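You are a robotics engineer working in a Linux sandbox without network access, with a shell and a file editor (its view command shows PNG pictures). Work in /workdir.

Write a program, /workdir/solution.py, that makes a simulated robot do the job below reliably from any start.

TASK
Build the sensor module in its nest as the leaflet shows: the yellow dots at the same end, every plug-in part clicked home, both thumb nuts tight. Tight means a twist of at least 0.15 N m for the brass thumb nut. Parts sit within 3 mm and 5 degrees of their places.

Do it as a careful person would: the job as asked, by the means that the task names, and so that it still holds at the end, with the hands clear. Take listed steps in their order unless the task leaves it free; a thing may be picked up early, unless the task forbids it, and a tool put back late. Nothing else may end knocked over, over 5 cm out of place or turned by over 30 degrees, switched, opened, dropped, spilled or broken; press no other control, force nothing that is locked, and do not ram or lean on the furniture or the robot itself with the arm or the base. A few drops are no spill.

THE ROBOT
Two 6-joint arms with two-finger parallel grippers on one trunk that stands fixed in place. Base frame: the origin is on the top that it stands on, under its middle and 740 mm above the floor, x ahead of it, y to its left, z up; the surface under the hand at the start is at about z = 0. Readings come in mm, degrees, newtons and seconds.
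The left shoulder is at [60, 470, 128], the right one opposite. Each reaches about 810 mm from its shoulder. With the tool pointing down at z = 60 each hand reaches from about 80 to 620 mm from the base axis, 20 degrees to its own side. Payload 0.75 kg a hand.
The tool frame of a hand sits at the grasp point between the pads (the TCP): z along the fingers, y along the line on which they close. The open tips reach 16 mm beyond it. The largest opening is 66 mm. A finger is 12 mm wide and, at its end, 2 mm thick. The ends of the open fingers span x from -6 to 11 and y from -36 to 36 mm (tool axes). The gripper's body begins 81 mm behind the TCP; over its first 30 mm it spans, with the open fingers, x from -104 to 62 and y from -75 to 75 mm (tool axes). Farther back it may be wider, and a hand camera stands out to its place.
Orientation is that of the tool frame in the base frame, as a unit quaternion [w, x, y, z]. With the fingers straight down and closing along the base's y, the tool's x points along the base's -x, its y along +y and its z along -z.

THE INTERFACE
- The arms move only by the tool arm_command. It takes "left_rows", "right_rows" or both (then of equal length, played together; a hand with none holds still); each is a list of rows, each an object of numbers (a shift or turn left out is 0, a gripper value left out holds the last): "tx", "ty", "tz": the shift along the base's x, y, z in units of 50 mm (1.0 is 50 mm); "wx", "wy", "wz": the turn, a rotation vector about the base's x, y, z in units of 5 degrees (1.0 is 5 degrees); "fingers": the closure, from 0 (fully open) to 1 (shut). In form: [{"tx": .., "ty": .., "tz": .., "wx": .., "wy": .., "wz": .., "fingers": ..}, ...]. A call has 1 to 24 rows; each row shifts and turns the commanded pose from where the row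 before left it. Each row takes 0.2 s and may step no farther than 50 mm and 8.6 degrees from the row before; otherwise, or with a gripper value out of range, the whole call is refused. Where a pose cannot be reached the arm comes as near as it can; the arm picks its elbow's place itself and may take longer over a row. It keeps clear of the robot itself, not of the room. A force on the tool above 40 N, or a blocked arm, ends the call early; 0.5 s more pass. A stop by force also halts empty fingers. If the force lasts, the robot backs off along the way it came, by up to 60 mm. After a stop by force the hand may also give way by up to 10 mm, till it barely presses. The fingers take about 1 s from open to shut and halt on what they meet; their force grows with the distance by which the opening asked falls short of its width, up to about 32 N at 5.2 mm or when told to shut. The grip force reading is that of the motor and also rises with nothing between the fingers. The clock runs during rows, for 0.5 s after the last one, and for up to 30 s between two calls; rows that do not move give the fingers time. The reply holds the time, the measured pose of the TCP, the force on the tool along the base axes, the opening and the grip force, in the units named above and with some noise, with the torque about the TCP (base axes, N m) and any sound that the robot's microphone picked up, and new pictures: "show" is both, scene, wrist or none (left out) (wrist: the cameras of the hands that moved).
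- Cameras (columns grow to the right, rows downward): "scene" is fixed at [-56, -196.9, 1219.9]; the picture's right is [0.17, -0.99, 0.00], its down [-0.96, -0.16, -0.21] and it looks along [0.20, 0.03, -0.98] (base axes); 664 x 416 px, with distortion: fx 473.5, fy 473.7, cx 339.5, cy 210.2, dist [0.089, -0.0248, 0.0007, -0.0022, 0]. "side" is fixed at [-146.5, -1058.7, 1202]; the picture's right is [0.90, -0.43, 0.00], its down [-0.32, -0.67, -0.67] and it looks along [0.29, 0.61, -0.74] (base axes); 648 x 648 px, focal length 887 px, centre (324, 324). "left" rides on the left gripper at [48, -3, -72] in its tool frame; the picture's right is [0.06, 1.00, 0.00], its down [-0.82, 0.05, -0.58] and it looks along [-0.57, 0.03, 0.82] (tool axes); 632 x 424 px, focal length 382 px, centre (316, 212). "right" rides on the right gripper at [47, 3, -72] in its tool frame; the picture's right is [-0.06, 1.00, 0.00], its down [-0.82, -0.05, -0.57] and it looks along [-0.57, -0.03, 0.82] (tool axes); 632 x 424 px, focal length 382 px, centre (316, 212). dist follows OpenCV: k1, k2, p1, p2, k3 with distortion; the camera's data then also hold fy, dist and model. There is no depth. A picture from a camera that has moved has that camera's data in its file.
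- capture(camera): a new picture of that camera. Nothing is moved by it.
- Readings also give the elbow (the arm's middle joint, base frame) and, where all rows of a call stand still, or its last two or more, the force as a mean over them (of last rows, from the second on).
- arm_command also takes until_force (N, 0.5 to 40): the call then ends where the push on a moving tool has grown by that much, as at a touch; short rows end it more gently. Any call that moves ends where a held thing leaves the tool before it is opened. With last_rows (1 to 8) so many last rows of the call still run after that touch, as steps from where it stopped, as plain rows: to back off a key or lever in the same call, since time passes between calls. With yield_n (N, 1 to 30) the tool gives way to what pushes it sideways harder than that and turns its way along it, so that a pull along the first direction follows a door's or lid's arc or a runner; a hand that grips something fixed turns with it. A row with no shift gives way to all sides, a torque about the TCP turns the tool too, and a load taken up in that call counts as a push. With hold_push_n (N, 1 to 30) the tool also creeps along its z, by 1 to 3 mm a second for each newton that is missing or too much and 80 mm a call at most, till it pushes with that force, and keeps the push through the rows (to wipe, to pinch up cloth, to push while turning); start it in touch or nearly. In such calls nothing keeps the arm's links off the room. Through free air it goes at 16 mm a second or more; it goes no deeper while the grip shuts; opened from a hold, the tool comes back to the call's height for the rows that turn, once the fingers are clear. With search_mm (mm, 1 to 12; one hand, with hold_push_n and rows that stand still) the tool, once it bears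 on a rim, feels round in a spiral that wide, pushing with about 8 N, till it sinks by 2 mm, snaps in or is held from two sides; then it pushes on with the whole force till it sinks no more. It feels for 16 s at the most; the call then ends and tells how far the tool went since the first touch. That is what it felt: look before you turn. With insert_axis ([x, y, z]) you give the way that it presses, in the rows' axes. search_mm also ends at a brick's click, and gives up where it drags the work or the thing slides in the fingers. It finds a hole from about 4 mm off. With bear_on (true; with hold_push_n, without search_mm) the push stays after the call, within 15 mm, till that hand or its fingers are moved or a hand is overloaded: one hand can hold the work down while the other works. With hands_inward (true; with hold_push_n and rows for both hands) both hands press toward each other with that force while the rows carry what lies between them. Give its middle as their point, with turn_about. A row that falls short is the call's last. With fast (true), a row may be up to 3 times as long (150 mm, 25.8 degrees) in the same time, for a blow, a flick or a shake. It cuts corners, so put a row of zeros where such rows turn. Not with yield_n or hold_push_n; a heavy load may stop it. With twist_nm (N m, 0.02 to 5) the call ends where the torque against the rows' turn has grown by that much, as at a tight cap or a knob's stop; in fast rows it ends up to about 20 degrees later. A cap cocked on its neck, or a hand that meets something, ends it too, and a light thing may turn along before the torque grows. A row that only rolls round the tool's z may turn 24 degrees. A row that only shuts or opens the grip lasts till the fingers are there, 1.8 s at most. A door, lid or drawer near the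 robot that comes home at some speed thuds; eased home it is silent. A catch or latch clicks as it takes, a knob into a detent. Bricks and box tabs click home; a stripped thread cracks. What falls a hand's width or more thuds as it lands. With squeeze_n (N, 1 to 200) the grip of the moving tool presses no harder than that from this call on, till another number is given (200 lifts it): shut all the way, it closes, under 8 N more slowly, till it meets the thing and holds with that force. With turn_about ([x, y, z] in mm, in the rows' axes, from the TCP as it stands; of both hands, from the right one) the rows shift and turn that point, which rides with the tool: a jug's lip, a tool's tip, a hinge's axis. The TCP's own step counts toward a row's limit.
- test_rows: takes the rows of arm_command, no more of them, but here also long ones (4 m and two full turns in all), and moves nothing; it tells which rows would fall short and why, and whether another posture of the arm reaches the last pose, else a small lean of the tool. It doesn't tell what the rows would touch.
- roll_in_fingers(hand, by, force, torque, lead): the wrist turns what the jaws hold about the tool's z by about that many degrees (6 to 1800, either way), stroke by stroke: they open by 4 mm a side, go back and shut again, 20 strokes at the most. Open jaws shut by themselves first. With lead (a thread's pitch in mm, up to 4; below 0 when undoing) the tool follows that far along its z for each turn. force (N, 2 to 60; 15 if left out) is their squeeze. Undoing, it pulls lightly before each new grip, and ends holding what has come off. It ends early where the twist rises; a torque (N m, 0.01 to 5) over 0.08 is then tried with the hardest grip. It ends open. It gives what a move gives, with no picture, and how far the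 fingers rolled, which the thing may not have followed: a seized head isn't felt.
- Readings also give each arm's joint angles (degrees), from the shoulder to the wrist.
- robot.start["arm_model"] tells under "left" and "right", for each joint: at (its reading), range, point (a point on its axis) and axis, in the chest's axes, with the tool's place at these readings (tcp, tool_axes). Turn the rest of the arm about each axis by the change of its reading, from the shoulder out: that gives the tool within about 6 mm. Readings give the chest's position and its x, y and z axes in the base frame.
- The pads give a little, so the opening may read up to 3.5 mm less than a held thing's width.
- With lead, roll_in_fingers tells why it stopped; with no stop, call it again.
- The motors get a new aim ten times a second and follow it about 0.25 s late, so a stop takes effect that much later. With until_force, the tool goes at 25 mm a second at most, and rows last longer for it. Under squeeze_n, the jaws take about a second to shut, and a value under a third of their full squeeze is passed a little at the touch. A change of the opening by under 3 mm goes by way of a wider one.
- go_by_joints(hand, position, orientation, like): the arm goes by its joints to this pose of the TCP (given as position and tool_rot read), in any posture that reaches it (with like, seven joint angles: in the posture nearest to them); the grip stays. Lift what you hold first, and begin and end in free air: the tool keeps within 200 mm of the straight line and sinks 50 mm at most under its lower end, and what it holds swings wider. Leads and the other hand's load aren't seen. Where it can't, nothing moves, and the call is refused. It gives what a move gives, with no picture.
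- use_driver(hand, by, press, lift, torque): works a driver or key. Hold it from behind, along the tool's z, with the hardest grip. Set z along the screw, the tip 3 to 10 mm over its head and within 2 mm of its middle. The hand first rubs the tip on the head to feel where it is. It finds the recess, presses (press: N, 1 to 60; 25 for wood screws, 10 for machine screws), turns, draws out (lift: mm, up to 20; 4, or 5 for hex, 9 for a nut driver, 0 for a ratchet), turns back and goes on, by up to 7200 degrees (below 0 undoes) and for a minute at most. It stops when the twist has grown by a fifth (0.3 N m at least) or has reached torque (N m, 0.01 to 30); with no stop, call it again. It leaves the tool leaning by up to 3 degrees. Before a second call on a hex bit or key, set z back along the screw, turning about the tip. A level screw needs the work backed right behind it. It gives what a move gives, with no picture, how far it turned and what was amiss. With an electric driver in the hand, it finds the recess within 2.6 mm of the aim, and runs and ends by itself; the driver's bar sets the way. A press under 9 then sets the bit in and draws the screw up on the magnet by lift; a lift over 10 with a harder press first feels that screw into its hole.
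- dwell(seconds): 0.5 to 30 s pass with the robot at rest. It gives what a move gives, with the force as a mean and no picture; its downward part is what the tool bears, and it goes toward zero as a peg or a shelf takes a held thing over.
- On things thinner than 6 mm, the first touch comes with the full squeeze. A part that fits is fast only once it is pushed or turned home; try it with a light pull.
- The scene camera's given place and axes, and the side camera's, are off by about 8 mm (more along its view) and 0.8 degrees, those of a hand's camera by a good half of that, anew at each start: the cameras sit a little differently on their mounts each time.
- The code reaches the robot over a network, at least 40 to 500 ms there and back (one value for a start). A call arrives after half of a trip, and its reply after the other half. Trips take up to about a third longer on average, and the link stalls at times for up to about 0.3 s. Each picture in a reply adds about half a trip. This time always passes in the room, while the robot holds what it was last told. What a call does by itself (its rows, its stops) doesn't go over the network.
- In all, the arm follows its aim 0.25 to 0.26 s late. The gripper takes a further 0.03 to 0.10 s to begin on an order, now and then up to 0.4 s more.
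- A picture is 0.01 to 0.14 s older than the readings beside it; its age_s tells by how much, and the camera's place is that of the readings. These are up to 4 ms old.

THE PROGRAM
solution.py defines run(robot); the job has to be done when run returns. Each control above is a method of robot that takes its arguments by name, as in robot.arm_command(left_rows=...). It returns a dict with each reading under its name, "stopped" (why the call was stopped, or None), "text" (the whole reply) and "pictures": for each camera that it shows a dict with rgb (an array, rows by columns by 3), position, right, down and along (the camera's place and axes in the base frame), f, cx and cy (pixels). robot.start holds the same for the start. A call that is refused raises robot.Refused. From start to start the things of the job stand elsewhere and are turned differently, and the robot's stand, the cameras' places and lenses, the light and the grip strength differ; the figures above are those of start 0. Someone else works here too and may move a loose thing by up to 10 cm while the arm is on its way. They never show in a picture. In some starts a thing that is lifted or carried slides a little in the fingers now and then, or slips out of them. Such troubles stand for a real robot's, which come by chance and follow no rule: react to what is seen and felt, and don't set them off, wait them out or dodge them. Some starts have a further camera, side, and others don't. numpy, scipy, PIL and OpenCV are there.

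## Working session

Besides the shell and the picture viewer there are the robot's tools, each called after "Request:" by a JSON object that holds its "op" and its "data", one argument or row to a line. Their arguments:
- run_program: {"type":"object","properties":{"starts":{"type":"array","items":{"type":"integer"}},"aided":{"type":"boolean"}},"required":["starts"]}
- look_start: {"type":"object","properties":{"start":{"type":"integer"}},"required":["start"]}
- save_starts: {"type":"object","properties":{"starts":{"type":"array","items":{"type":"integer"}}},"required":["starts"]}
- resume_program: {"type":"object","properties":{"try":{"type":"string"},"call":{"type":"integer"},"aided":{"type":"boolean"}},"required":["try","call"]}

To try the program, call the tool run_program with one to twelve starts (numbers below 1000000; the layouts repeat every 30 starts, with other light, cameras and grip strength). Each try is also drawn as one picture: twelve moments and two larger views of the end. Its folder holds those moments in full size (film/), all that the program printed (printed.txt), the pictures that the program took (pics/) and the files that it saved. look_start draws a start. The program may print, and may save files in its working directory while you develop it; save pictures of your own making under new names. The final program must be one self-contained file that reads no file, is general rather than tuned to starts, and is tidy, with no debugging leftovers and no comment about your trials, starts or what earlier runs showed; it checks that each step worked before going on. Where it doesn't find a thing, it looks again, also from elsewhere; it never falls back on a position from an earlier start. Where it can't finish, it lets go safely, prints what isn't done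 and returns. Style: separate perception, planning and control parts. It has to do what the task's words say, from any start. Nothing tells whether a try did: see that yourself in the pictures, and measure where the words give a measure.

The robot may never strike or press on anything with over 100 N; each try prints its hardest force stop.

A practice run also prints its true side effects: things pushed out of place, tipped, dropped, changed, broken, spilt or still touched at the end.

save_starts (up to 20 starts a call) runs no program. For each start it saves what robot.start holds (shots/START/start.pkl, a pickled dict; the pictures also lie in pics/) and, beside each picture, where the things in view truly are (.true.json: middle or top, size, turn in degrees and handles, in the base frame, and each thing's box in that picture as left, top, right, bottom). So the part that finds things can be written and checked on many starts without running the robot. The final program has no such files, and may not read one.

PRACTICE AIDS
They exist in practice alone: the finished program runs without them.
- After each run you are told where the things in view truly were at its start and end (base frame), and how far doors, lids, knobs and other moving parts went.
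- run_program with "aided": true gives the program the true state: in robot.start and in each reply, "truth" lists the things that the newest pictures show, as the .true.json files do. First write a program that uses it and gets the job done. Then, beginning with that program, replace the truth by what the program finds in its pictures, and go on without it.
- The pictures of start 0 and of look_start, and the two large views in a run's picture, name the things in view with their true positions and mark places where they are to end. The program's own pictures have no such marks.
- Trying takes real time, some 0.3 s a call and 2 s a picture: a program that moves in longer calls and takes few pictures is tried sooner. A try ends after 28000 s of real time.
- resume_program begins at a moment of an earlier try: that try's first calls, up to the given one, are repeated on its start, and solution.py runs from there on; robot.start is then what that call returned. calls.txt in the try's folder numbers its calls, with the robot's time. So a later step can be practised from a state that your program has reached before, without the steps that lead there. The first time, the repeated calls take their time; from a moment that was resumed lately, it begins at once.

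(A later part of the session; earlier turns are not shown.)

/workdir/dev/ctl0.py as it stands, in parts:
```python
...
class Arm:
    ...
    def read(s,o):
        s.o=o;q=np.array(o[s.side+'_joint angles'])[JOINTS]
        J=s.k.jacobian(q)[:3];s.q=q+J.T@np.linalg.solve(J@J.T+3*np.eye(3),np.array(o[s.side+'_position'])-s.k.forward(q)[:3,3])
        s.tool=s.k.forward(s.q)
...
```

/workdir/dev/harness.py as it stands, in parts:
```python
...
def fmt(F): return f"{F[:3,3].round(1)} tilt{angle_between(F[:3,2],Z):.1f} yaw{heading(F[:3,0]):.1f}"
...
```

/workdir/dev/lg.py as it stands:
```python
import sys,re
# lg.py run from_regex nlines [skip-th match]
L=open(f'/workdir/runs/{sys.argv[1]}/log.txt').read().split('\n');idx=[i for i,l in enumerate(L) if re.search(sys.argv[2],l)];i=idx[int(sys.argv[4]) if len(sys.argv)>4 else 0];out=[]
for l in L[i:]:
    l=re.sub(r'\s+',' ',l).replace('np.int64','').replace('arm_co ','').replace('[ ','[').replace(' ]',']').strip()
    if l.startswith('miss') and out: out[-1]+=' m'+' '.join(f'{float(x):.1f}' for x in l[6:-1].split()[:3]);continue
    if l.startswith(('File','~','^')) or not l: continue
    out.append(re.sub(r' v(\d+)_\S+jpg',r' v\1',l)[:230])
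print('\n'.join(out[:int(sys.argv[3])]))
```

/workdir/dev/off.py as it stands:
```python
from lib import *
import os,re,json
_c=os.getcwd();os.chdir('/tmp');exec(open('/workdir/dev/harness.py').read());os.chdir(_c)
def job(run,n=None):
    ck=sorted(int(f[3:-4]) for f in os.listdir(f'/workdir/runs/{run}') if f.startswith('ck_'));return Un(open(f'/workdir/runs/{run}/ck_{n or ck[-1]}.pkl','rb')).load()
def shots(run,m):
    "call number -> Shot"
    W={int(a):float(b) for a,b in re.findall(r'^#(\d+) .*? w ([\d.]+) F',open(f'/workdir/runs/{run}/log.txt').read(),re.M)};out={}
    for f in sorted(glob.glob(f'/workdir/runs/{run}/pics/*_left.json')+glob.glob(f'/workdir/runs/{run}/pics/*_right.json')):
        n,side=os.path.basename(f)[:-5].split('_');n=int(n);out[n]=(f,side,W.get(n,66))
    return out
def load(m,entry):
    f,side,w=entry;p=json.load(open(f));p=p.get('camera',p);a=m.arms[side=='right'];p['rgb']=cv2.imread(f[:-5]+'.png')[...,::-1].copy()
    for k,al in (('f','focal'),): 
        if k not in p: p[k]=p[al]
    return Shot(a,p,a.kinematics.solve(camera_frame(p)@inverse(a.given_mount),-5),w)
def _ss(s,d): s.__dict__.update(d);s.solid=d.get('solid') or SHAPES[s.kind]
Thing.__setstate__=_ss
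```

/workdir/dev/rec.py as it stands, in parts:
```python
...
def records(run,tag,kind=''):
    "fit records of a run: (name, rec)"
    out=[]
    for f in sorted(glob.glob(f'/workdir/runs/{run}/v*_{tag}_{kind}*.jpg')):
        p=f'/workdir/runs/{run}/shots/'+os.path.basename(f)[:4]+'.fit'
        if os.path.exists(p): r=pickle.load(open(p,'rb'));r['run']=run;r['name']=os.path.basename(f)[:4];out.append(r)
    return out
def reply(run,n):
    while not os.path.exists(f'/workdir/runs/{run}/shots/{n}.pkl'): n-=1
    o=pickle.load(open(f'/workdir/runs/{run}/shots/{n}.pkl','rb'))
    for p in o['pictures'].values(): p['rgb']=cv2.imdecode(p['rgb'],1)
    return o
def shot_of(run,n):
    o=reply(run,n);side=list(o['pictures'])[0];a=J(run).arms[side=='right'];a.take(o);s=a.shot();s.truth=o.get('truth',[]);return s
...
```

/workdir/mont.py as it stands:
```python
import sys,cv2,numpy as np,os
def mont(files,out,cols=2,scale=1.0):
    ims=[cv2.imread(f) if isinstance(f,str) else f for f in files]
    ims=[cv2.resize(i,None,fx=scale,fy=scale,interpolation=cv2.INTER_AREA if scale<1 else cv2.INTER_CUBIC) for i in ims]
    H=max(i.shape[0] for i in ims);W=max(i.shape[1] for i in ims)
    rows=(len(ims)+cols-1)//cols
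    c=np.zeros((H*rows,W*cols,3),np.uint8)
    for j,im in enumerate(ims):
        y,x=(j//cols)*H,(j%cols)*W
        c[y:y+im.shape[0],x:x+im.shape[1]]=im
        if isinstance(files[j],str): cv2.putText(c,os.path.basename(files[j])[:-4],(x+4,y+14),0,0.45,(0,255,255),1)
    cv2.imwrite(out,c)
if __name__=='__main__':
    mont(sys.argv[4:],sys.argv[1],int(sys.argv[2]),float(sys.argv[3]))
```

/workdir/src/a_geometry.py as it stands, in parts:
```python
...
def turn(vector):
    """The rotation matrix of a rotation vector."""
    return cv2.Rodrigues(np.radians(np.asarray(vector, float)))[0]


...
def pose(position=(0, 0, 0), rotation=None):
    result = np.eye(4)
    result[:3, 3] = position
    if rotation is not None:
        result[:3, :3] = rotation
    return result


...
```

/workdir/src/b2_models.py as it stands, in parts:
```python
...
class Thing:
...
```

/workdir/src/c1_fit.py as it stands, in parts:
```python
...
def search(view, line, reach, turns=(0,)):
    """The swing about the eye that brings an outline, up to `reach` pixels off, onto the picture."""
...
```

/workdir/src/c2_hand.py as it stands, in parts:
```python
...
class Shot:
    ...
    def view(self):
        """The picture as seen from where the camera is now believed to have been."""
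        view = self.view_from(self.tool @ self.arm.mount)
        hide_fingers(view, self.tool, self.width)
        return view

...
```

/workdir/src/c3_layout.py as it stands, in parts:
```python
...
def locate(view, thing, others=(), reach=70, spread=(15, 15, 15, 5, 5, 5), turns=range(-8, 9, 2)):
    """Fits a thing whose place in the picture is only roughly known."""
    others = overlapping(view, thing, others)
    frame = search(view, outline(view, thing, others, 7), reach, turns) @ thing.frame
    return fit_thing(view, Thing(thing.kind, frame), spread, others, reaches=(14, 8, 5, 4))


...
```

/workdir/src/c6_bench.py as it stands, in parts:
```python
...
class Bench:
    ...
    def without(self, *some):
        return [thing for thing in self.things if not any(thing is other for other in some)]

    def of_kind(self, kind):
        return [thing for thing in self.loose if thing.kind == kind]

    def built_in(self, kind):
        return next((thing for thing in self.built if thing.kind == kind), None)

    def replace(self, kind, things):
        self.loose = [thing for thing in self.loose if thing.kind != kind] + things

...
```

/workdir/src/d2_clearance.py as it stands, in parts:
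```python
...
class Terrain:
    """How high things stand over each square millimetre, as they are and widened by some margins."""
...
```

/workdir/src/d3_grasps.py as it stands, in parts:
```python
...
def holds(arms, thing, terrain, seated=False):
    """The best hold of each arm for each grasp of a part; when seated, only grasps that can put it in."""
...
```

```bash
cd /workdir; cd dev; cat > t73.py <<'E'
import re,glob,sys,collections
rows=[]
for f in sorted(glob.glob('/workdir/runs/0[23][579 0]_start*/log.txt')):
    run=f.split('/')[3]
    if run[:3] not in sys.argv[2].split(','): continue
    L=open(f).read().split('\n');kind=None;cur=None
    for l in L:
        if l.startswith('====='): kind=l.split(' t')[0][6:];cur=None
        m=re.match(r'  plan (\w+) (\d+) (-?\d+) final cost(\S+) open\S+ tilt(\d+),(\d+)',l)
        if m: cur=dict(run=run,kind=kind,arm=m[1][0],g=m[2]+':'+m[3],tilt=int(m[6]),ev=[]);rows.append(cur)
        elif l.startswith('  plan'): cur=None
        if cur is None: continue
        if 'ENTER' in l: cur['ev'].append(('in' if 'True' in l else 'out')+re.sub(r'\s+',',',l[l.index('[')+1:-1].strip()).join('()'))
        if 'snap' in l: cur['ev'].append('SNAP')
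        if 'MOVED' in l: cur['ev'].append('mv'+re.sub(r'\s+',',',l[l.index('[')+1:-1].strip()).join('()'))
        if 'LEAN' in l: cur['ev'].append('L'+l.split()[-1])
        if 'SETBACK' in l: cur['ev'].append('SB:'+l[8:40])
for r in rows:
    if re.search(sys.argv[1],r['kind']): print(r['run'][1:].replace('_start','/'),r['kind'][:4],r['arm'],r['g'],'t',r['tilt'],' '.join(r['ev']))
E
python3 t73.py fuse 025,027,029,030
```

```text
25/0 fuse l 0:42 t 42 in(1.5,-1.2,3.1) SNAP L1.2
25/0 fuse l 0:42 t 42 in(1.6,-1.4,3.) SNAP L1.0
25/10 fuse l 0:42 t 42 in(-0.2,-0.9,3.1) SNAP L1.6
25/10 fuse l 0:42 t 42 mv(1.5,3.,0.) in(0.7,-0.8,2.8) SNAP L1.1
25/11 fuse l 0:42 t 42 in(0.8,-0.9,1.6) SNAP L0.2
25/11 fuse l 0:42 t 42 in(-0.4,-2.8,2.2) SNAP L0.1
25/12 fuse l 0:48 t 48 in(0.2,-0.7,1.6) SNAP L1.1
25/12 fuse l 0:42 t 42 in(1.,-0.1,3.) SNAP L0.0
25/14 fuse l 0:48 t 48 in(0.,0.,2.8) SNAP L1.1
25/14 fuse l 0:42 t 42 in(0.6,-0.8,2.8) SNAP L-1.2
25/4 fuse l 0:48 t 48 in(0.9,-1.7,2.7) SNAP L-1.4
25/4 fuse l 0:42 t 42 in(1.1,-0.5,2.5) SNAP L0.9
27/15 fuse l 0:42 t 42 in(0.8,-2.5,3.3) SNAP L0.3
27/15 fuse l 0:48 t 48 in(0.3,-1.7,3.3) SNAP L-0.1
27/18 fuse l 0:48 t 48 in(0.4,0.2,3.1) SNAP L0.9
27/18 fuse l 0:42 t 42 out(2.5,-2.6,2.5) SNAP out(1.1,-1.8,6.1) L0.5
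27/19 fuse l 0:48 t 48 in(1.2,-1.6,2.5) SNAP L1.9
27/19 fuse l 0:42 t 42 in(-0.1,-2.,3.1) SNAP L1.3
27/21 fuse l 0:42 t 42 out(1.2,-1.3,4.3) SB:the place of the fuse isn't seen
27/21 fuse l 0:42 t 42 SB:the place of the fuse isn't seen
27/21 fuse l 0:48 t 48 SB:the place of the fuse isn't seen
27/21 fuse l 0:48 t 48 SB:the place of the fuse isn't seen
27/21 fuse l 0:42 t 42 SB:the place of the fuse isn't seen
27/21 fuse l 0:48 t 48 SB:the place of the fuse isn't seen
27/22 fuse l 0:42 t 42 in(0.2,-1.6,2.) SNAP L2.1
27/22 fuse l 0:42 t 42 in(1.3,-0.5,3.2) SNAP L0.3
27/23 fuse l 0:48 t 48 in(1.3,-1.9,3.1) SNAP L0.3
27/23 fuse l 0:48 t 48 in(-0.3,-1.1,2.8) SNAP L0.3
27/28 fuse l 0:42 t 42 mv(0.5,2.,0.) SB:the place of the fuse isn't seen
27/28 fuse l 0:42 t 42 SB:the place of the fuse isn't seen
29/1 fuse r 0:42 t 42 in(0.,-1.3,3.) SNAP L0.7
29/1 fuse l 0:42 t 42 SB:the left arm stopped: out of rea
29/1 fuse l 0:42 t 42 SB:the left arm stopped: out of rea
29/1 fuse l 0:42 t 42 mv(1.5,3.,0.) in(0.2,-0.5,3.2) SNAP L-0.1
29/13 fuse l 0:42 t 42 in(1.,-1.8,3.) SNAP L0.6
29/13 fuse l 0:48 t 48 in(-0.1,-0.8,2.6) SNAP L-0.0
29/20 fuse l 0:42 t 42 out(-0.8,-1.8,3.5) SNAP L0.8
29/24 fuse r 0:42 t 42 in(0.,0.2,2.6) SNAP L1.7
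29/24 fuse l 0:42 t 42 in(0.2,-1.8,2.1) SNAP L1.0
29/25 fuse l 0:48 t 48 out(0.4,-2.7,3.8) SNAP L0.0
29/25 fuse l 0:48 t 48 in(-0.2,-1.1,3.2) SNAP L0.1
29/26 fuse l 0:42 t 42 in(0.3,0.,3.) SNAP L1.2
29/27 fuse l 0:42 t 42 in(1.5,-1.9,2.1) SNAP L0.2
29/27 fuse l 0:42 t 42 in(0.6,-0.5,1.8) SNAP L0.5
29/29 fuse l 0:42 t 42 in(0.1,-0.9,3.) SNAP L0.9
29/29 fuse l 0:42 t 42 mv(-2.,2.,0.) in(0.,-0.8,2.9) SNAP L1.1
29/3 fuse l 0:48 t 48 in(-0.7,-0.6,3.) SNAP L-0.4
29/3 fuse l 0:42 t 42 in(-1.,-1.6,1.4) SNAP L1.3
30/13 fuse l 0:48 t 48 in(-1.1,-0.5,3.1) SNAP L0.5
30/13 fuse l 0:48 t 48 in(0.4,-0.5,3.1) mv(0.,0.,6.) SB:the place of the fuse isn't seen
30/16 fuse l 0:42 t 42 in(1.4,0.1,3.1) SNAP L0.5
30/16 fuse l 0:42 t 42 in(-1.4,-0.7,2.7) SNAP L-0.3
30/17 fuse l 0:42 t 42 in(0.8,-0.4,3.1) SNAP L1.0
30/17 fuse l 0:42 t 42 in(0.3,-2.2,2.9) SNAP L0.6
30/20 fuse l 0:42 t 42 out(-0.3,-1.,3.9) SNAP L-1.3
30/20 fuse l 0:42 t 42 out(0.8,-2.3,8.1) mv(1.,1.,9.) out(-0.,-5.4,8.1) out(1.2,-3.8,7.8) out(1.,-3.5,7.3) mv(-1.,-1.,0.) in(-0.9,-0.6,-0.3) mv(1.,-1.,0.) out(3.3,3.6,-2.1) mv(-2.5,1.,6.) in(2.1,1.2,0.2) mv(-4.,-3.,12.) SB:the fuse has shifted too far in 
30/20 fuse l 0:42 t 42 in(0.1,-0.8,2.1) SNAP L-0.2
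30/21 fuse l 0:42 t 42 out(0.9,-0.8,3.7) SNAP L2.1
30/21 fuse l 0:48 t 48 in(1.1,-2.2,2.9) SNAP L0.9
30/26 fuse l 0:42 t 42 in(0.1,-0.4,1.4) SNAP L1.7
30/26 fuse l 0:42 t 42 in(-0.3,-2.1,2.1) SNAP L1.7
30/5 fuse l 0:48 t 48 in(0.6,-1.2,3.2) SNAP L0.4
30/5 fuse l 0:48 t 48 in(0.3,-1.1,2.) SNAP L-0.2
30/6 fuse l 0:42 t 42 in(1.2,0.9,2.5) SNAP L-1.4
30/6 fuse l 0:42 t 42 in(1.9,-1.7,3.2) SNAP L0.2
30/7 fuse l 0:48 t 48 in(-0.2,-0.7,3.1) SNAP L1.5
30/7 fuse l 0:42 t 42 in(-0.8,-1.3,2.3) SNAP L0.1
```

```bash
cd /workdir; grep -n "=====\|SETBACK" runs/030_start13/log.txt | sed -n 10,16p; python3 dev/lg.py 030_start13 '===== fuse' 44 1 | cut -c1-170 | tail -32; grep -n "SOCKETS\|NOSE\|def fuse_shape\|\"fuse\"" -A1 src/b2_models.py | head -40
```

```text
403:===== fuse t391 cpu44 real706 rss372
471:===== fuse t457 cpu52 real805 rss372
514:SETBACK the place of the fuse isn't seen
585:===== plug t647 cpu81 real1092 rss372
607:SETBACK the place of the plug isn't seen
639:SETBACK the place of the plug isn't seen
673:SETBACK the place of the plug isn't seen
follow l0.65
fit hand fuse sup0.67 n165 [-0.2 0.1 -0.2 -0. -0.2 -0.2] v066
#225 t478.8 l r24 [268.5 163.9 84.5] w 24.8 F [2. -1. 6.]
#226 t479.7 l r1 [268.8 163.7 83.3] w 24.8 F [3. 0. 7.]
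follow l0.57
fit sight board sup0.50 n453 [0.5 0.1 1.3 -0.2 -0.2 0.] v067
#227 t481.7 l r2 [268. 163.8 75.2] w 24.8 F [2. -0. 6.] m-0.7 0.3 1.5
#228 t482.8 l r2 [267.8 164.1 73.4] w 24.8 F [-9. 7. 1.] m-0.9 0.6 -0.3
#229 t483.8 l r2 [267.8 163.6 73.] w 24.8 F [-5. 6. 1.] m-0.9 0.1 -0.7
#230 t485.3 l r4 [268.4 162.9 68.8] w 24.8 F [2. -1. 8.] m-0.3 -0.6 3.6
#231 t490.0 l r20 [269.1 163. 68.3] w 24.8 F [3. 0. 8.] m0.4 -0.5 3.1
ENTER True [0.4 -0.5 3.1]
#232 t491.0 l r2 [269. 162.9 68.2] w 24.8 F [-1. -3. 3.] m0.2 -0.6 3.0
#233 t492.1 l r2 [268.7 164.5 66.9] w 25.0 F [8. -12. 9.] m-0.0 0.9 1.7
#234 t493.3 l r2 [268.5 166.7 64.6] w 25.0 F [8. -7. 13.] m-0.3 3.1 -0.6
#235 t494.4 l r2 [268.7 167.2 64.3] w 24.8 F [6. -9. -3.] m0.2 0.5 -0.3
#236 t496.0 l r5 [265.5 166.3 83.4] w 24.8 F [2. -12. -12.]
follow l0.60 MOVED [0. 0. 6.]
fit sight board sup0.09 n497 [-2.3 -1.7 0.9 0.1 0.1 0.1] v068
SETBACK the place of the fuse isn't seen
plan left 0 48 [71.5 88. 4.4] tilt90.0 yaw0.0 cost3.2+3.2 open40,40 tilt41,42 cpu2.5
#237 t505.2 l r24 [134. 91.4 129.4] w 24.8 F [-8. 10. 0.]
#238 t508.5 l r13 [89.6 90.7 41.3] w 25.0 F [1. -2. 6.]
#239 t509.7 l r2 [89.7 88.2 33.4] w 24.8 F [-2. 9. 19.] m-1.9 -0.3 12.1
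#240 t510.7 l r2 [89.6 87.8 33.2] w 24.8 F [-3. 13. 20.] m-2.1 -0.7 11.9
#241 t511.8 l r2 [90.5 86.2 28.7] w 25.0 F [-4. 17. 26.] m-1.1 -2.3 12.9
#242 t512.9 l r1 [92.6 85.6 18.4] w 40.0 F [-5. 12. 12.]
#243 t514.7 l r6 [91.4 88.4 46.1] w 40.0 F [-1. 2. -8.]
#244 t517.7 l r11 [125.7 92. 144.4] w 66.1 F [1. -3. -6.]
fit inspect fuse sup0.33 n81 [1.3 -2.1 2. 0.4 11.1 -1.2] v069
inspected fuse None was [84. 88. 4.] v070
TRUE [81.0, 86.0, 19.0] tilt 2 yaw -1.0 [6.0, 32.0]
10:SPACER_HEIGHT, PCB, SOCKET_TOP, NOSE = 14.0, 1.6, 8.6, 6.0
11-EAR, THREAD_TOP, NUT_SEAT = 3.0, HOUSING_TOP + 11.0, HOUSING_TOP + 5.0
--
20:SOCKETS = [("plug", -66.5, 13.8, 29.5, (40, 130, 65)), ("fuse", -47.5, 8.4, 24.7, (50, 50, 52)),
21:           ("fuse", -28.5, 8.4, 24.7, (50, 50, 52)), ("relay", -9.5, 15.0, 29.0, (195, 195, 190)),
22-           ("red card", 9.5, 8.9, 28.8, (180, 45, 42)), ("blue card", 28.5, 8.9, 28.8, (45, 85, 185)),
--
53:    return Solid(pieces + [box(length, width, PCB, SOCKET_TOP, colour, x) for _, x, length, width, colour in SOCKETS])
54-
--
88:    pieces = [box(13, 28, NOSE, 23, GREEN), box(7.2, 23.4, 0, NOSE, GREEN)]
89-    for y in (-9.6, -3.2, 3.2, 9.6):
--
107:    "relay": Solid([box(13.9, 28, 9, 31, WHITE), box(13.9, 28, NOSE, 9, BLACK), box(8, 22.6, 0, NOSE, BLACK)]),
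108:    "fuse": Solid([box(8.7, 26, NOSE, 25, (205, 115, 35))]
109:                  + [box(2, 6.2, 0, NOSE, STEEL, 0, y, gloss=True) for y in (-6.1, 6.1)]
110-                  + [box(2.3, 2.3, 25, 25.05, STEEL, 0, y, gloss=True) for y in (-6.1, 6.1)]),
```

```bash
cd /workdir; python3 dev/lg.py 030_start28 '===== board' 60 | cut -c1-190; ls runs/030_start28/v0[2-4]*board*
```

```text
===== board t229 cpu35 real435 rss373
#104 t231.9 r r8 [281.7 -280. 251.] w 65.8 F [1. 1. -7.]
inspected board ('[279.7 -356.7 11.9] tilt31.3 yaw-2.4', 0.0) was [281. -358. 14.] v024
TRUE [279.0, -353.0, 17.0] tilt 34 yaw -2.0 [0.0, 33.0]
plan right 0 0 final cost1.6+0.0 open43,43 tilt31,0 cpu0.0
#105 t234.7 r r9 [267. -95. 131.6] w 65.8 F [2. 2. 7.]
fit sight housing sup0.72 n552 [0.4 2.6 1. 0.3 0.1 0.1] v025
#106 t238.8 r r16 [266.3 -326.4 52.7] w 42.8 F [1. 0. 6.]
fit refit board sup0.70 n775 [-1.1 -1.7 0. -1.8 0.7 -0.1] v026
#107 t240.1 r r2 [265.2 -331.7 46.9] w 42.8 F [0. 1. 7.] m-0.7 0.5 -0.6
#108 t241.1 r r2 [265.6 -332.2 47.4] w 42.8 F [-2. -1. -9.] m-0.3 0.0 -0.1
#109 t242.2 r r2 [266.7 -345.3 25.2] w 42.8 F [-0. 2. 8.] m1.3 0.3 -0.7
#110 t243.2 r r2 [266.2 -345.8 25.3] w 42.8 F [10. 8. -6.] m0.8 -0.2 -0.6
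#111 t244.2 r r1 [265. -346.9 25.7] w 27.5 F [8. 8. 0.]
#112 t245.7 r r4 [263.9 -331.6 49.5] w 27.5 F [2. -2. -11.]
fit hand board sup0.60 n887 [0.5 -0.1 0.3 0.1 -0.6 -0.8] v027
#113 t248.2 r r19 [270.9 -286.8 127.5] w 0.0 F [8. 10. -1.] stopped in row 8 (right hand): the held thing left the tool; the commanded pose is now the measured one stopped in row 8 (right ha
SETBACK the right arm stopped: stopped in row 8 (right hand): the held thing left the tool; the commanded pose is now the measured one
#114 t249.3 r r1 [270.9 -288.2 127.1] w 8.0 F [7. 9. -4.]
#115 t250.1 r r1 [269.1 -290.6 138.8] w 8.0 F [1. 1. -9.]
#116 t250.9 go_by_ r r0 [269.3 -290.3 139.6] w 8.0 F [5. 8. 2.]
#117 t252.6 r r5 [209.5 -266.2 255.7] w 65.8 F [3. 1. -9.]
inspected board None was [283. -298. 17.] v028
TRUE [253.0, -381.0, 15.0] tilt 15 yaw -2.0 [4.0, 26.0]
#118 t256.2 r r9 [201.3 -348.4 292.7] w 65.8 F [6. 7. 4.]
#119 t258.4 r r3 [182. -406.9 245.7] w 65.8 F [7. 5. 8.]
inspected board ('[251.7 -385.1 10.1] tilt13.5 yaw-1.8', 0.0) was [253. -386. 10.] v029
TRUE [253.0, -381.0, 15.0] tilt 15 yaw -2.0 [4.0, 26.0]
SETBACK no grasp brings the board to its place
#120 t260.3 r r2 [180.3 -406.9 250.2] w 65.8 F [-0. -2. -9.]
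inspected board ('[251.8 -384.7 11.] tilt14.3 yaw-1.8', 0.0) was [252. -386. 14.] v030
TRUE [253.0, -381.0, 15.0] tilt 15 yaw -2.0 [4.0, 26.0]
SETBACK no grasp brings the board to its place
SKIP board skip
#121 t263.0 r r6 [282.5 -566.7 304.4] w 65.8 F [-8. 4. -9.]
DONE real481
runs/030_start28/v024_inspect_board.jpg
runs/030_start28/v026_refit_board.jpg
runs/030_start28/v027_hand_board.jpg
runs/030_start28/v028_inspect_board.jpg
runs/030_start28/v029_inspect_board.jpg
runs/030_start28/v030_inspect_board.jpg
```

```bash
cd /workdir/runs/030_start28; python3 ../../mont.py /tmp/m.png 2 0.5 v024_inspect_board.jpg v026_refit_board.jpg v027_hand_board.jpg v029_inspect_board.jpg; cd /workdir; grep -h "left the tool\|has slipped" runs/02[579]_start*/log.txt runs/030*/log.txt | grep -c SETB; for f in runs/02[579]_start*/log.txt runs/030*/log.txt; do awk -v f=$f '/^=====/{k=$2} /^  plan/{p=$0} /^SETBACK.*(left the tool|has slipped)/{print substr(f,6,11),k,substr(p,1,70),substr($0,9,60)}' $f; done
```

```text
14
025_start10 nut   plan left 0 0 [156.  84.   0.] tilt0.0 yaw0.0 cost0.0+0.0 open38,38  the left arm stopped: stopped in row 8 (left hand): the held
025_start2/ spacer   plan left 0 0 final cost0.4+2.5 open26,26 tilt0,0 cpu0.1 the left arm stopped: stopped in row 19 (left hand): the hel
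027_start22 nut   plan right 0 0 final cost0.0+0.4 open38,38 tilt0,0 cpu0.1 the right arm stopped: stopped in row 22 (right hand): the h
027_start22 nut   plan right 0 0 final cost0.0+0.4 open38,38 tilt0,0 cpu0.1 the right arm stopped: stopped in row 21 (right hand): the h
029_start1/ nut   plan right 0 -10 final cost0.2+0.6 open38,38 tilt10,10 cpu0.1 the right arm stopped: stopped in row 7 (right hand): the he
029_start1/ nut   plan left 0 0 final cost0.0+0.4 open38,38 tilt0,0 cpu0.2 the left arm stopped: stopped in row 10 (left hand): the hel
029_start13 nut   plan left 0 0 final cost0.0+0.4 open38,38 tilt0,0 cpu0.1 the right arm stopped: stopped in row 22 (right hand): the h
029_start20 nut   plan right 0 0 final cost0.0+0.4 open38,38 tilt0,0 cpu0.1 the right arm stopped: stopped in row 22 (right hand): the h
029_start29 board   plan right 0 0 final cost0.0+0.0 open43,43 tilt1,0 cpu0.0 the board has slipped
029_start29 board   plan right 1 0 final cost0.0+0.0 open43,43 tilt0,0 cpu0.0 the board has slipped
030_start16 nut   plan left 0 0 final cost0.0+0.4 open38,38 tilt0,0 cpu0.1 the left arm stopped: stopped in row 22 (left hand): the hel
030_start17 nut   plan right 0 30 final cost1.8+1.9 open38,38 tilt30,30 cpu0.1 the right arm stopped: stopped in row 22 (right hand): the h
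030_start28 board   plan right 0 0 final cost1.6+0.0 open43,43 tilt31,0 cpu0.0 the right arm stopped: stopped in row 8 (right hand): the he
030_start7/ nut   plan left 0 -48 [84. 88.  0.] tilt0.0 yaw0.0 cost2.8+3.7 open38,38 t the left arm stopped: stopped in row 8 (left hand): the held
```

View /tmp/m.png

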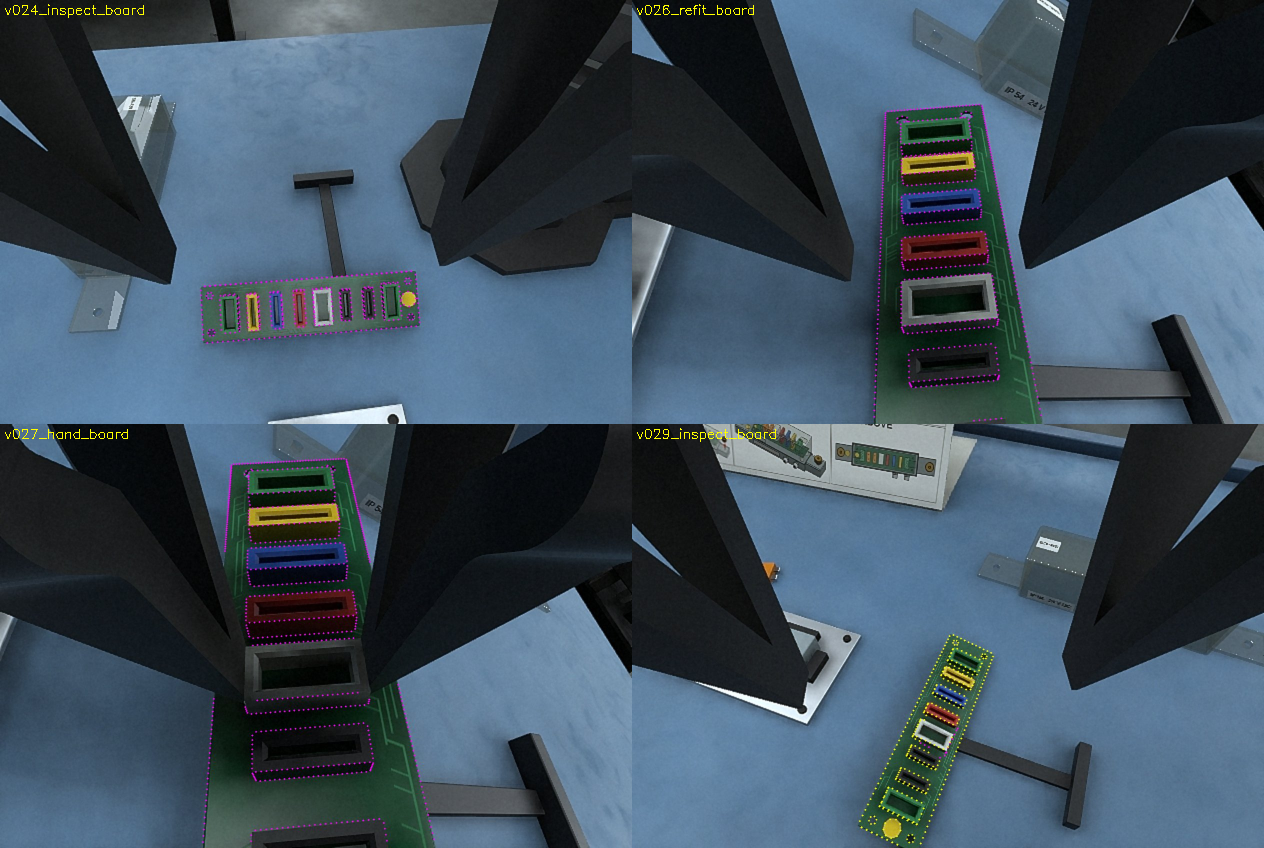

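```bash
cd /workdir/dev; cat t47.py | head -30; cat > t74.py <<'E'
from rec import *
m=job('030_start28',103)
b=m.bench.of_kind('board')[0]
r=records('030_start28','hand','board')[0]
s=shot_of('030_start28',119);v=s.view()
b.frame=pose([252,-385,10],turn(Z*-1.8)@turn(X*-14));
for sg in (1,-1):
  b.frame=pose([252,-385,10],turn(Z*-1.8)@turn(X*sg*14));f=locate(v,b,m.bench.things,40,(8,8,5,4,4,5));print(f.support,fmt(f.frame))
  if f.support>.5: F=f.frame
b.frame=F
for clut in (m.bench.clutter,None):
  T=Terrain(m.bench.without(b),clut)
  print({k:round(h.cost,1) for k,h in holds(m.arms,b,T).items()})
S=holds(m.arms,Thing('board',m.bench.built_in('housing').frame@m.steps[0].frame),T,True);print({k:round(h.cost,1) for k,h in S.items()})
E
python3 t74.py | sed 's/np.int64//g'
```

```text
from rec import *
m=job(sys.argv[1]);b=m.bench.of_kind('board')[0];print(fmt(b.frame),b.frame[:3,2]);T=m.terrain(b)
print([(t.kind,t.middle.round()) for t in m.bench.loose if t.middle[1]<0])
tk=holds(m.arms,b,T);print('takes',{(k[0][0],k[1],int(k[2])):round(h.cost,1) for k,h in tk.items()})
seat=m.steps[0];g=m.bench.built_in('housing').frame@seat.frame
st=holds(m.arms,Thing('board',g),T,True);print('seats',{(k[0][0],k[1],int(k[2])):round(h.cost,1) for k,h in st.items()})
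for a in m.arms:
  k=a.kinematics
  for name,gr,w in grasps('board'):
    t=b.frame@gr
    if -t[2,2]>.6 and k.solve(t,-50) is not None: print(a.side[0],name[0],int(name[1]),k.solve(t,-50).round(),k.solve(t) is not None,T.room(settled(t,w,T),w,43),(settled(t,w,T)-t)[2,3].round(1))
0.6124810275062926 [ 251.6 -385.2   10.6] tilt14.4 yaw-1.7
0.5756658616930239 [ 251.8 -385.4   10.1] tilt8.7 yaw-1.9
{('right', 0, (0)): np.float64(1.4), ('right', 0, (10)): np.float64(0.6), ('right', 0, (20)): np.float64(0.9), ('right', 0, (30)): np.float64(1.7), ('right', 0, (36)): np.float64(2.4), ('right', 0, (42)): np.float64(3.7)}
{('right', 0, (0)): np.float64(1.3), ('right', 0, (10)): np.float64(0.5), ('right', 0, (20)): np.float64(0.8), ('right', 0, (30)): np.float64(1.6), ('right', 0, (36)): np.float64(2.3), ('right', 0, (42)): np.float64(3.7)}
{('left', 0, (-30)): np.float64(5.3), ('right', 0, (-30)): np.float64(5.2), ('left', 0, (-20)): np.float64(1.2), ('right', 0, (-20)): np.float64(1.0), ('left', 0, (-10)): np.float64(5.4), ('right', 0, (-10)): np.float64(0.2), ('right', 0, (0)): np.float64(0.0), ('right', 0, (10)): np.float64(0.2), ('right', 0, (20)): np.float64(0.6), ('right', 0, (30)): np.float64(1.4), ('right', 1, (-30)): np.float64(5.2), ('right', 1, (-20)): np.float64(1.0), ('right', 1, (-10)): np.float64(0.2), ('right', 1, (0)): np.float64(0.0), ('left', 1, (10)): np.float64(2.5), ('right', 1, (10)): np.float64(0.2), ('left', 1, (20)): np.float64(0.6), ('right', 1, (20)): np.float64(0.6), ('left', 1, (30)): np.float64(1.4), ('right', 1, (30)): np.float64(1.4)}
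```

```bash
cd /workdir; grep -n "=====\|SETBACK" runs/030_start7/log.txt | tail -8 | cut -c1-150; awk '/===== nut/{n++} n==2' runs/030_start7/log.txt | grep "^#" | tail -112 | sed 's/arm_co //; s/  */ /g' | cut -c1-110 | awk 'NR<=50 || NR%6==0'
```

```text
518:===== plug t492 cpu55 real960 rss375
562:===== plug t529 cpu58 real1023 rss375
610:===== cover t568 cpu61 real1102 rss375
653:===== nut t608 cpu64 real1157 rss375
747:===== nut t811 cpu68 real1562 rss375
768:SETBACK the left arm stopped: stopped in row 8 (left hand): the held thing left the tool; the commanded pose is now the measured one
886:SETBACK the nut doesn't get tight
938:SETBACK the nut doesn't get tight
#395 t890.0 r r21 [278.7 -33.2 99.9] w 34.0 F [1. 3. 6.] 
#396 t891.2 r r2 [277. -33.2 75.6] w 34.0 F [2. 3. 6.] 
#397 t892.2 r r2 [274.2 -32.7 72.1] w 34.0 F [ -7. -15. -1.] 
#398 t893.2 r r2 [271.3 -32.1 54.2] w 34.0 F [2. 2. 5.] 
#399 t894.4 r r2 [271. -30.9 53.3] w 34.0 F [ -6. -17. -0.] 
#400 t900.1 r r21 [271.7 -30.7 54. ] w 22.6 F [1. 3. 1.] Mz 0.07 
#401 t906.5 r r22 [271.7 -29.6 54.4] w 23.0 F [-2. -4. -0.] Mz 0.04 
#402 t912.7 r r22 [271.8 -32.5 52.7] w 22.6 F [ 8. 17. 1.] Mz -0.02 
#403 t918.5 r r22 [271.9 -30.6 54.9] w 22.6 F [-2. -4. 1.] Mz -0.02 
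#404 t924.8 r r22 [271.9 -30. 55. ] w 22.6 F [0. 2. 3.] Mz 0.05 
#405 t931.4 r r22 [271.7 -31.3 52.8] w 23.0 F [ -5. -14. 1.] Mz 0.08 
#406 t937.7 r r22 [272.2 -30. 55.7] w 22.6 F [ 4. 10. -1.] Mz 0.05 
#407 t943.9 r r22 [271.3 -30.7 53.6] w 22.6 F [-3. -7. 0.] 
#408 t949.7 r r22 [272.1 -30.1 55.3] w 22.6 F [-1. -1. 2.] Mz 0.07 
#409 t957.3 r r22 [271.4 -30.3 53.9] w 22.6 F [ -6. -14. -0.] Mz 0.08 
#410 t963.9 r r22 [271.9 -30. 54.3] w 23.2 F [-2. -4. 0.] Mz 0.07 
#411 t969.8 r r22 [271. -31.5 53.2] w 22.6 F [ 6. 16. 0.] Mz 0.03 
#412 t975.6 r r22 [271.9 -30.5 54.4] w 22.6 F [1. 3. 3.] 
#413 t981.7 r r22 [272.4 -30.1 54.7] w 23.2 F [ -5. -10. 0.] Mz 0.02 
#414 t988.1 r r22 [270.8 -31.9 53.6] w 22.6 F [ 3. 6. -0.] Mz 0.03 
#415 t994.1 r r22 [272.9 -29.3 55.5] w 22.6 F [-1. -3. 1.] 
#416 t1000.3 r r22 [271.4 -30.9 54.1] w 23.0 F [0. 1. 3.] 
#417 t1006.5 r r22 [272.2 -29.7 54.3] w 23.2 F [-2. -6. 1.] Mz 0.03 
#418 t1009.1 r r8 [272.4 -28.3 56.3] w 22.2 F [-1. -1. 3.] 
#419 t1011.1 r r7 {'twist_nm': 0.15} [272.5 -28.3 56.3] w 22.2 F [ -3. -10. 0.] 
#420 t1013.3 r r7 [272.6 -28.3 56.1] w 22.2 F [-2. -5. 1.] 
#421 t1015.3 r r7 {'twist_nm': 0.15} [272.6 -28.3 56.1] w 22.2 F [ -5. -12. -1.] 
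#422 t1018.0 r r7 [272. -27.6 55.8] w 22.2 F [1. 2. 3.] 
#423 t1020.0 r r7 {'twist_nm': 0.15} [272.4 -27.9 55.8] w 22.2 F [-4. -7. 1.] 
#424 t1022.4 r r7 [272.2 -27.8 55.8] w 22.2 F [-1. -2. 2.] 
#425 t1024.4 r r7 {'twist_nm': 0.15} [272.7 -28. 56.1] w 22.2 F [-1. -4. 1.] 
#426 t1026.9 r r7 [271.8 -27.3 56.2] w 22.2 F [-3. -8. -0.] 
#427 t1028.9 r r7 {'twist_nm': 0.15} [272. -27.4 56.6] w 22.2 F [ -4. -15. 0.] 
#428 t1031.4 r r7 [271.8 -28.4 54.6] w 22.4 F [2. 6. 6.] 
#429 t1033.4 r r7 {'twist_nm': 0.15} [272.9 -29.1 54.7] w 22.4 F [-2. -6. 1.] 
#430 t1036.0 r r7 [272.9 -28.4 55.3] w 22.6 F [ -7. -15. -0.] 
#431 t1038.0 r r7 {'twist_nm': 0.15} [272.9 -28.1 55.2] w 22.6 F [-0. -5. 1.] 
#432 t1040.6 r r7 [272.2 -28.4 54.3] w 22.4 F [3. 4. 6.] 
#433 t1042.6 r r7 {'twist_nm': 0.15} [272.3 -28.4 54.4] w 22.4 F [2. 2. 1.] 
#434 t1045.4 r r7 [271.7 -28. 55. ] w 22.2 F [ -7. -15. 0.] 
#435 t1047.5 r r7 {'twist_nm': 0.15} [273.1 -27.4 54.7] w 22.2 F [-3. -9. 1.] 
#436 t1050.0 r r7 [272.6 -27.7 54.8] w 22.6 F [-4. -8. 1.] 
#437 t1052.0 r r7 {'twist_nm': 0.15} [273. -27.5 54.8] w 22.6 F [-2. -4. 1.] 
#438 t1054.5 r r7 [271.4 -28.6 53.2] w 22.4 F [0. 1. 3.] 
#439 t1056.5 r r7 {'twist_nm': 0.15} [271.2 -28.7 53.2] w 22.4 F [2. 2. 1.] 
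#440 t1059.1 r r7 [271.8 -27.4 54.6] w 22.4 F [-1. -0. 4.] 
#441 t1061.1 r r7 {'twist_nm': 0.15} [272.6 -27.7 54.5] w 22.4 F [-5. -9. -0.] 
#442 t1063.7 r r7 [271.7 -29.4 52.1] w 22.8 F [ 0. -0. 0.] 
#443 t1065.7 r r7 {'twist_nm': 0.15} [271. -29.3 52.1] w 22.8 F [1. 2. 2.] 
#444 t1068.4 r r7 [271.8 -28.6 53.2] w 22.6 F [-1. -0. 1.] 
#448 t1077.6 r r7 [271.9 -27.4 53.7] w 22.8 F [ 4. 10. 0.] 
#454 t1091.4 r r7 [271.9 -28.5 52.6] w 22.8 F [ 1. -0. 1.] 
#460 t1102.7 r r2 [274.8 -31.9 73.3] w 34.6 F [2. 3. 5.] 
#466 t1112.6 r r7 [272.1 -28.9 55.1] w 22.6 F [ -6. -15. -1.] 
#472 t1126.5 r r7 [271.9 -27.8 55.8] w 22.2 F [ -6. -15. 0.] 
#478 t1140.0 r r7 [272.6 -27.9 55.1] w 22.2 F [-4. -7. 0.] 
#484 t1154.4 r r7 [271.7 -27.6 54.9] w 22.2 F [0. 4. 4.] 
#490 t1168.1 r r7 [272.8 -28.6 54.4] w 22.2 F [-0. -3. 1.] 
#496 t1182.4 r r7 [272.3 -28.7 54.4] w 22.2 F [-1. -1. 1.] 
#502 t1196.2 r r7 [272.5 -27.7 55.4] w 22.2 F [ -6. -14. 0.] 
```

```bash
cd /workdir; awk '/===== nut/{n++} n==2' runs/030_start7/log.txt | grep -v "^ *miss" | sed -n 18,58p | sed 's/arm_co //; s/  */ /g' | cut -c1-150; cd dev; python3 - <<'E'
from rec import *
for f in sorted(int(x[:-4]) for x in os.listdir('/workdir/runs/030_start7/shots') if x.endswith('.pkl'))[-8:]:
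    print(f,[(t['centre'],t['tilt'],t['yaw']) for t in reply('030_start7',f)['truth'] if 'nut' in t['name']])
E
ls /workdir/runs/030_start7/v* | tail -7
```

```text
SETBACK the left arm stopped: stopped in row 8 (left hand): the held thing left the tool; the commanded pose is now the measured one
#370 t830.3 l r1 [444.9 380.9 123.7] w 8.0 F [-18. 3. -4.] 
#371 t831.1 l r1 [445.4 381.2 134.6] w 8.0 F [-13. 3. -4.] 
#372 t831.9 go_by_ l r0 [445.5 381.2 135.1] w 8.0 F [ 5. -1. 1.] 
#373 t833.8 l r6 [406.2 410. 156.9] w 65.9 F [16. -4. 3.] 
 fit inspect tray sup0.78 n128 [-0.8 -0.2 0. -0. -0. 0. ] v100_inspect_tray.jpg
 fit inspect nut sup0.00 n58 [-0. -0. 0. -0. -0. 0.] v101_inspect_nut.jpg
 inspected nut None was [429. 386. 11.] v102_inspect_nut.jpg
 TRUE [456.0, 465.0, 8.0] tilt 180 yaw 50.0 [0.0, 16.0]
#374 t835.8 l r5 [339.5 406.8 298.6] w 65.9 F [ 1. 0. -8.] 
#375 t839.0 l r12 [456. 478.7 296.5] w 65.9 F [-16. -1. -12.] 
#376 t844.5 l r23 [410.1 285.8 294.1] w 65.9 F [ 1. -0. -5.] 
#377 t846.6 l r7 [473.3 432.5 156.1] w 65.9 F [ 2. -1. 6.] 
 fit inspect tray sup0.72 n311 [ 0.8 -0.2 0.3 -0. 0. -0. ] v103_inspect_tray.jpg
 inspected nut ('[452.1 465.2 -0. ] tilt0.0 yaw0.0', 0.24) was [449. 467. 8.] v104_inspect_nut.jpg
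 TRUE [456.0, 465.0, 8.0] tilt 180 yaw 50.0 [0.0, 16.0]
 plan left 0 0 final cost0.0+0.4 open38,38 tilt0,0 cpu0.1
#378 t851.0 l r16 [267.7 -30.1 105.8] w 65.9 F [ 3. -4. 6.] 
 fit sight module sup0.45 n521 [ 0.3 -2.4 1.3 -0.1 -0.6 0. ] v105_sight_module.jpg
#379 t856.8 l r24 [457.5 458.9 43.6] w 38.0 F [-1. 1. 4.] 
 fit refit nut sup0.62 n132 [-1.9 2.8 -1.5 0.4 0.3 0. ] v106_refit_nut.jpg
#380 t858.0 l r2 [457.3 461.5 36.3] w 38.0 F [ 3. -1. 6.] 
#381 t859.1 l r2 [456.7 462.7 33.7] w 38.0 F [ 3. -1. 6.] 
#382 t860.1 l r2 [456.5 463.3 20.2] w 38.0 F [ 3. -1. 6.] 
#383 t861.1 l r1 [456. 462.6 19. ] w 22.4 F [ 4. -1. 8.] 
#384 t862.8 l r5 [456.8 463.4 48.1] w 22.4 F [ 1. 1. -10.] 
 follow l0.78
 fit hand nut sup0.47 n166 [-0.1 0. 0.3 -0. 0.4 0. ] v107_hand_nut.jpg
#385 t869.2 l r24 [268.2 -32.4 82.3] w 22.4 F [ 3. -3. 6.] 
#386 t870.0 l r1 [268. -32.5 81.1] w 22.4 F [ 2. -4. 4.] 
 follow l0.65
#387 t871.9 l r2 [267.8 -32.5 72.9] w 22.4 F [ 3. -4. 6.] 
#388 t872.9 l r2 [266.4 -32.2 70.7] w 22.4 F [ 6. -12. 2.] 
#389 t873.9 l r2 [266.2 -33.2 71.7] w 22.4 F [-1. 1. -8.] 
#390 t875.4 l r4 [267.5 -32.2 61.4] w 22.4 F [ 2. -4. 6.] 
 ENTER True [0.6 0.4 0.8]
#391 t876.5 l r3 [267.4 -32.1 58.3] w 22.4 F [ 1. -4. 5.] 
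#392 t878.0 l r1 [267. -32.2 58.3] w 38.4 F [-6. 14. -3.] 
#393 t879.8 l r6 [266.9 -33.4 86.6] w 38.4 F [ 8. -21. -0.] 
 fit confirm nut sup0.27 n125 [ 0.3 -1.6 -0.9 0.9 0. 0. ] v108_confirm_nut.jpg
 TRUE [269.0, -32.0, 41.0] tilt 180 yaw -163.0 [33.0, 49.0]
378 [([270.0, 231.0, 41.0], 0, 15.0), ([456.0, 465.0, 8.0], 180, 50.0)]
379 [([270.0, 231.0, 41.0], 0, 15.0), ([456.0, 465.0, 8.0], 180, 50.0)]
383 [([270.0, 231.0, 41.0], 0, 15.0), ([455.0, 465.0, 8.0], 180, 50.0)]
384 [([270.0, 231.0, 41.0], 0, 15.0), ([456.0, 466.0, 37.0], 179, 50.0)]
386 [([270.0, 231.0, 41.0], 0, 15.0), ([270.0, -32.0, 71.0], 179, -162.0)]
393 [([270.0, 231.0, 41.0], 0, 15.0), ([269.0, -32.0, 41.0], 180, -163.0)]
395 [([270.0, 231.0, 41.0], 0, 15.0), ([269.0, -32.0, 41.0], 180, -163.0)]
459 [([270.0, 232.0, 41.0], 0, 15.0), ([269.0, -33.0, 41.0], 180, 30.0)]
/workdir/runs/030_start7/v104_inspect_nut.jpg
/workdir/runs/030_start7/v105_sight_module.jpg
/workdir/runs/030_start7/v106_refit_nut.jpg
/workdir/runs/030_start7/v107_hand_nut.jpg
/workdir/runs/030_start7/v108_confirm_nut.jpg
/workdir/runs/030_start7/v109_sight_module.jpg
/workdir/runs/030_start7/v110_sight_module.jpg
```

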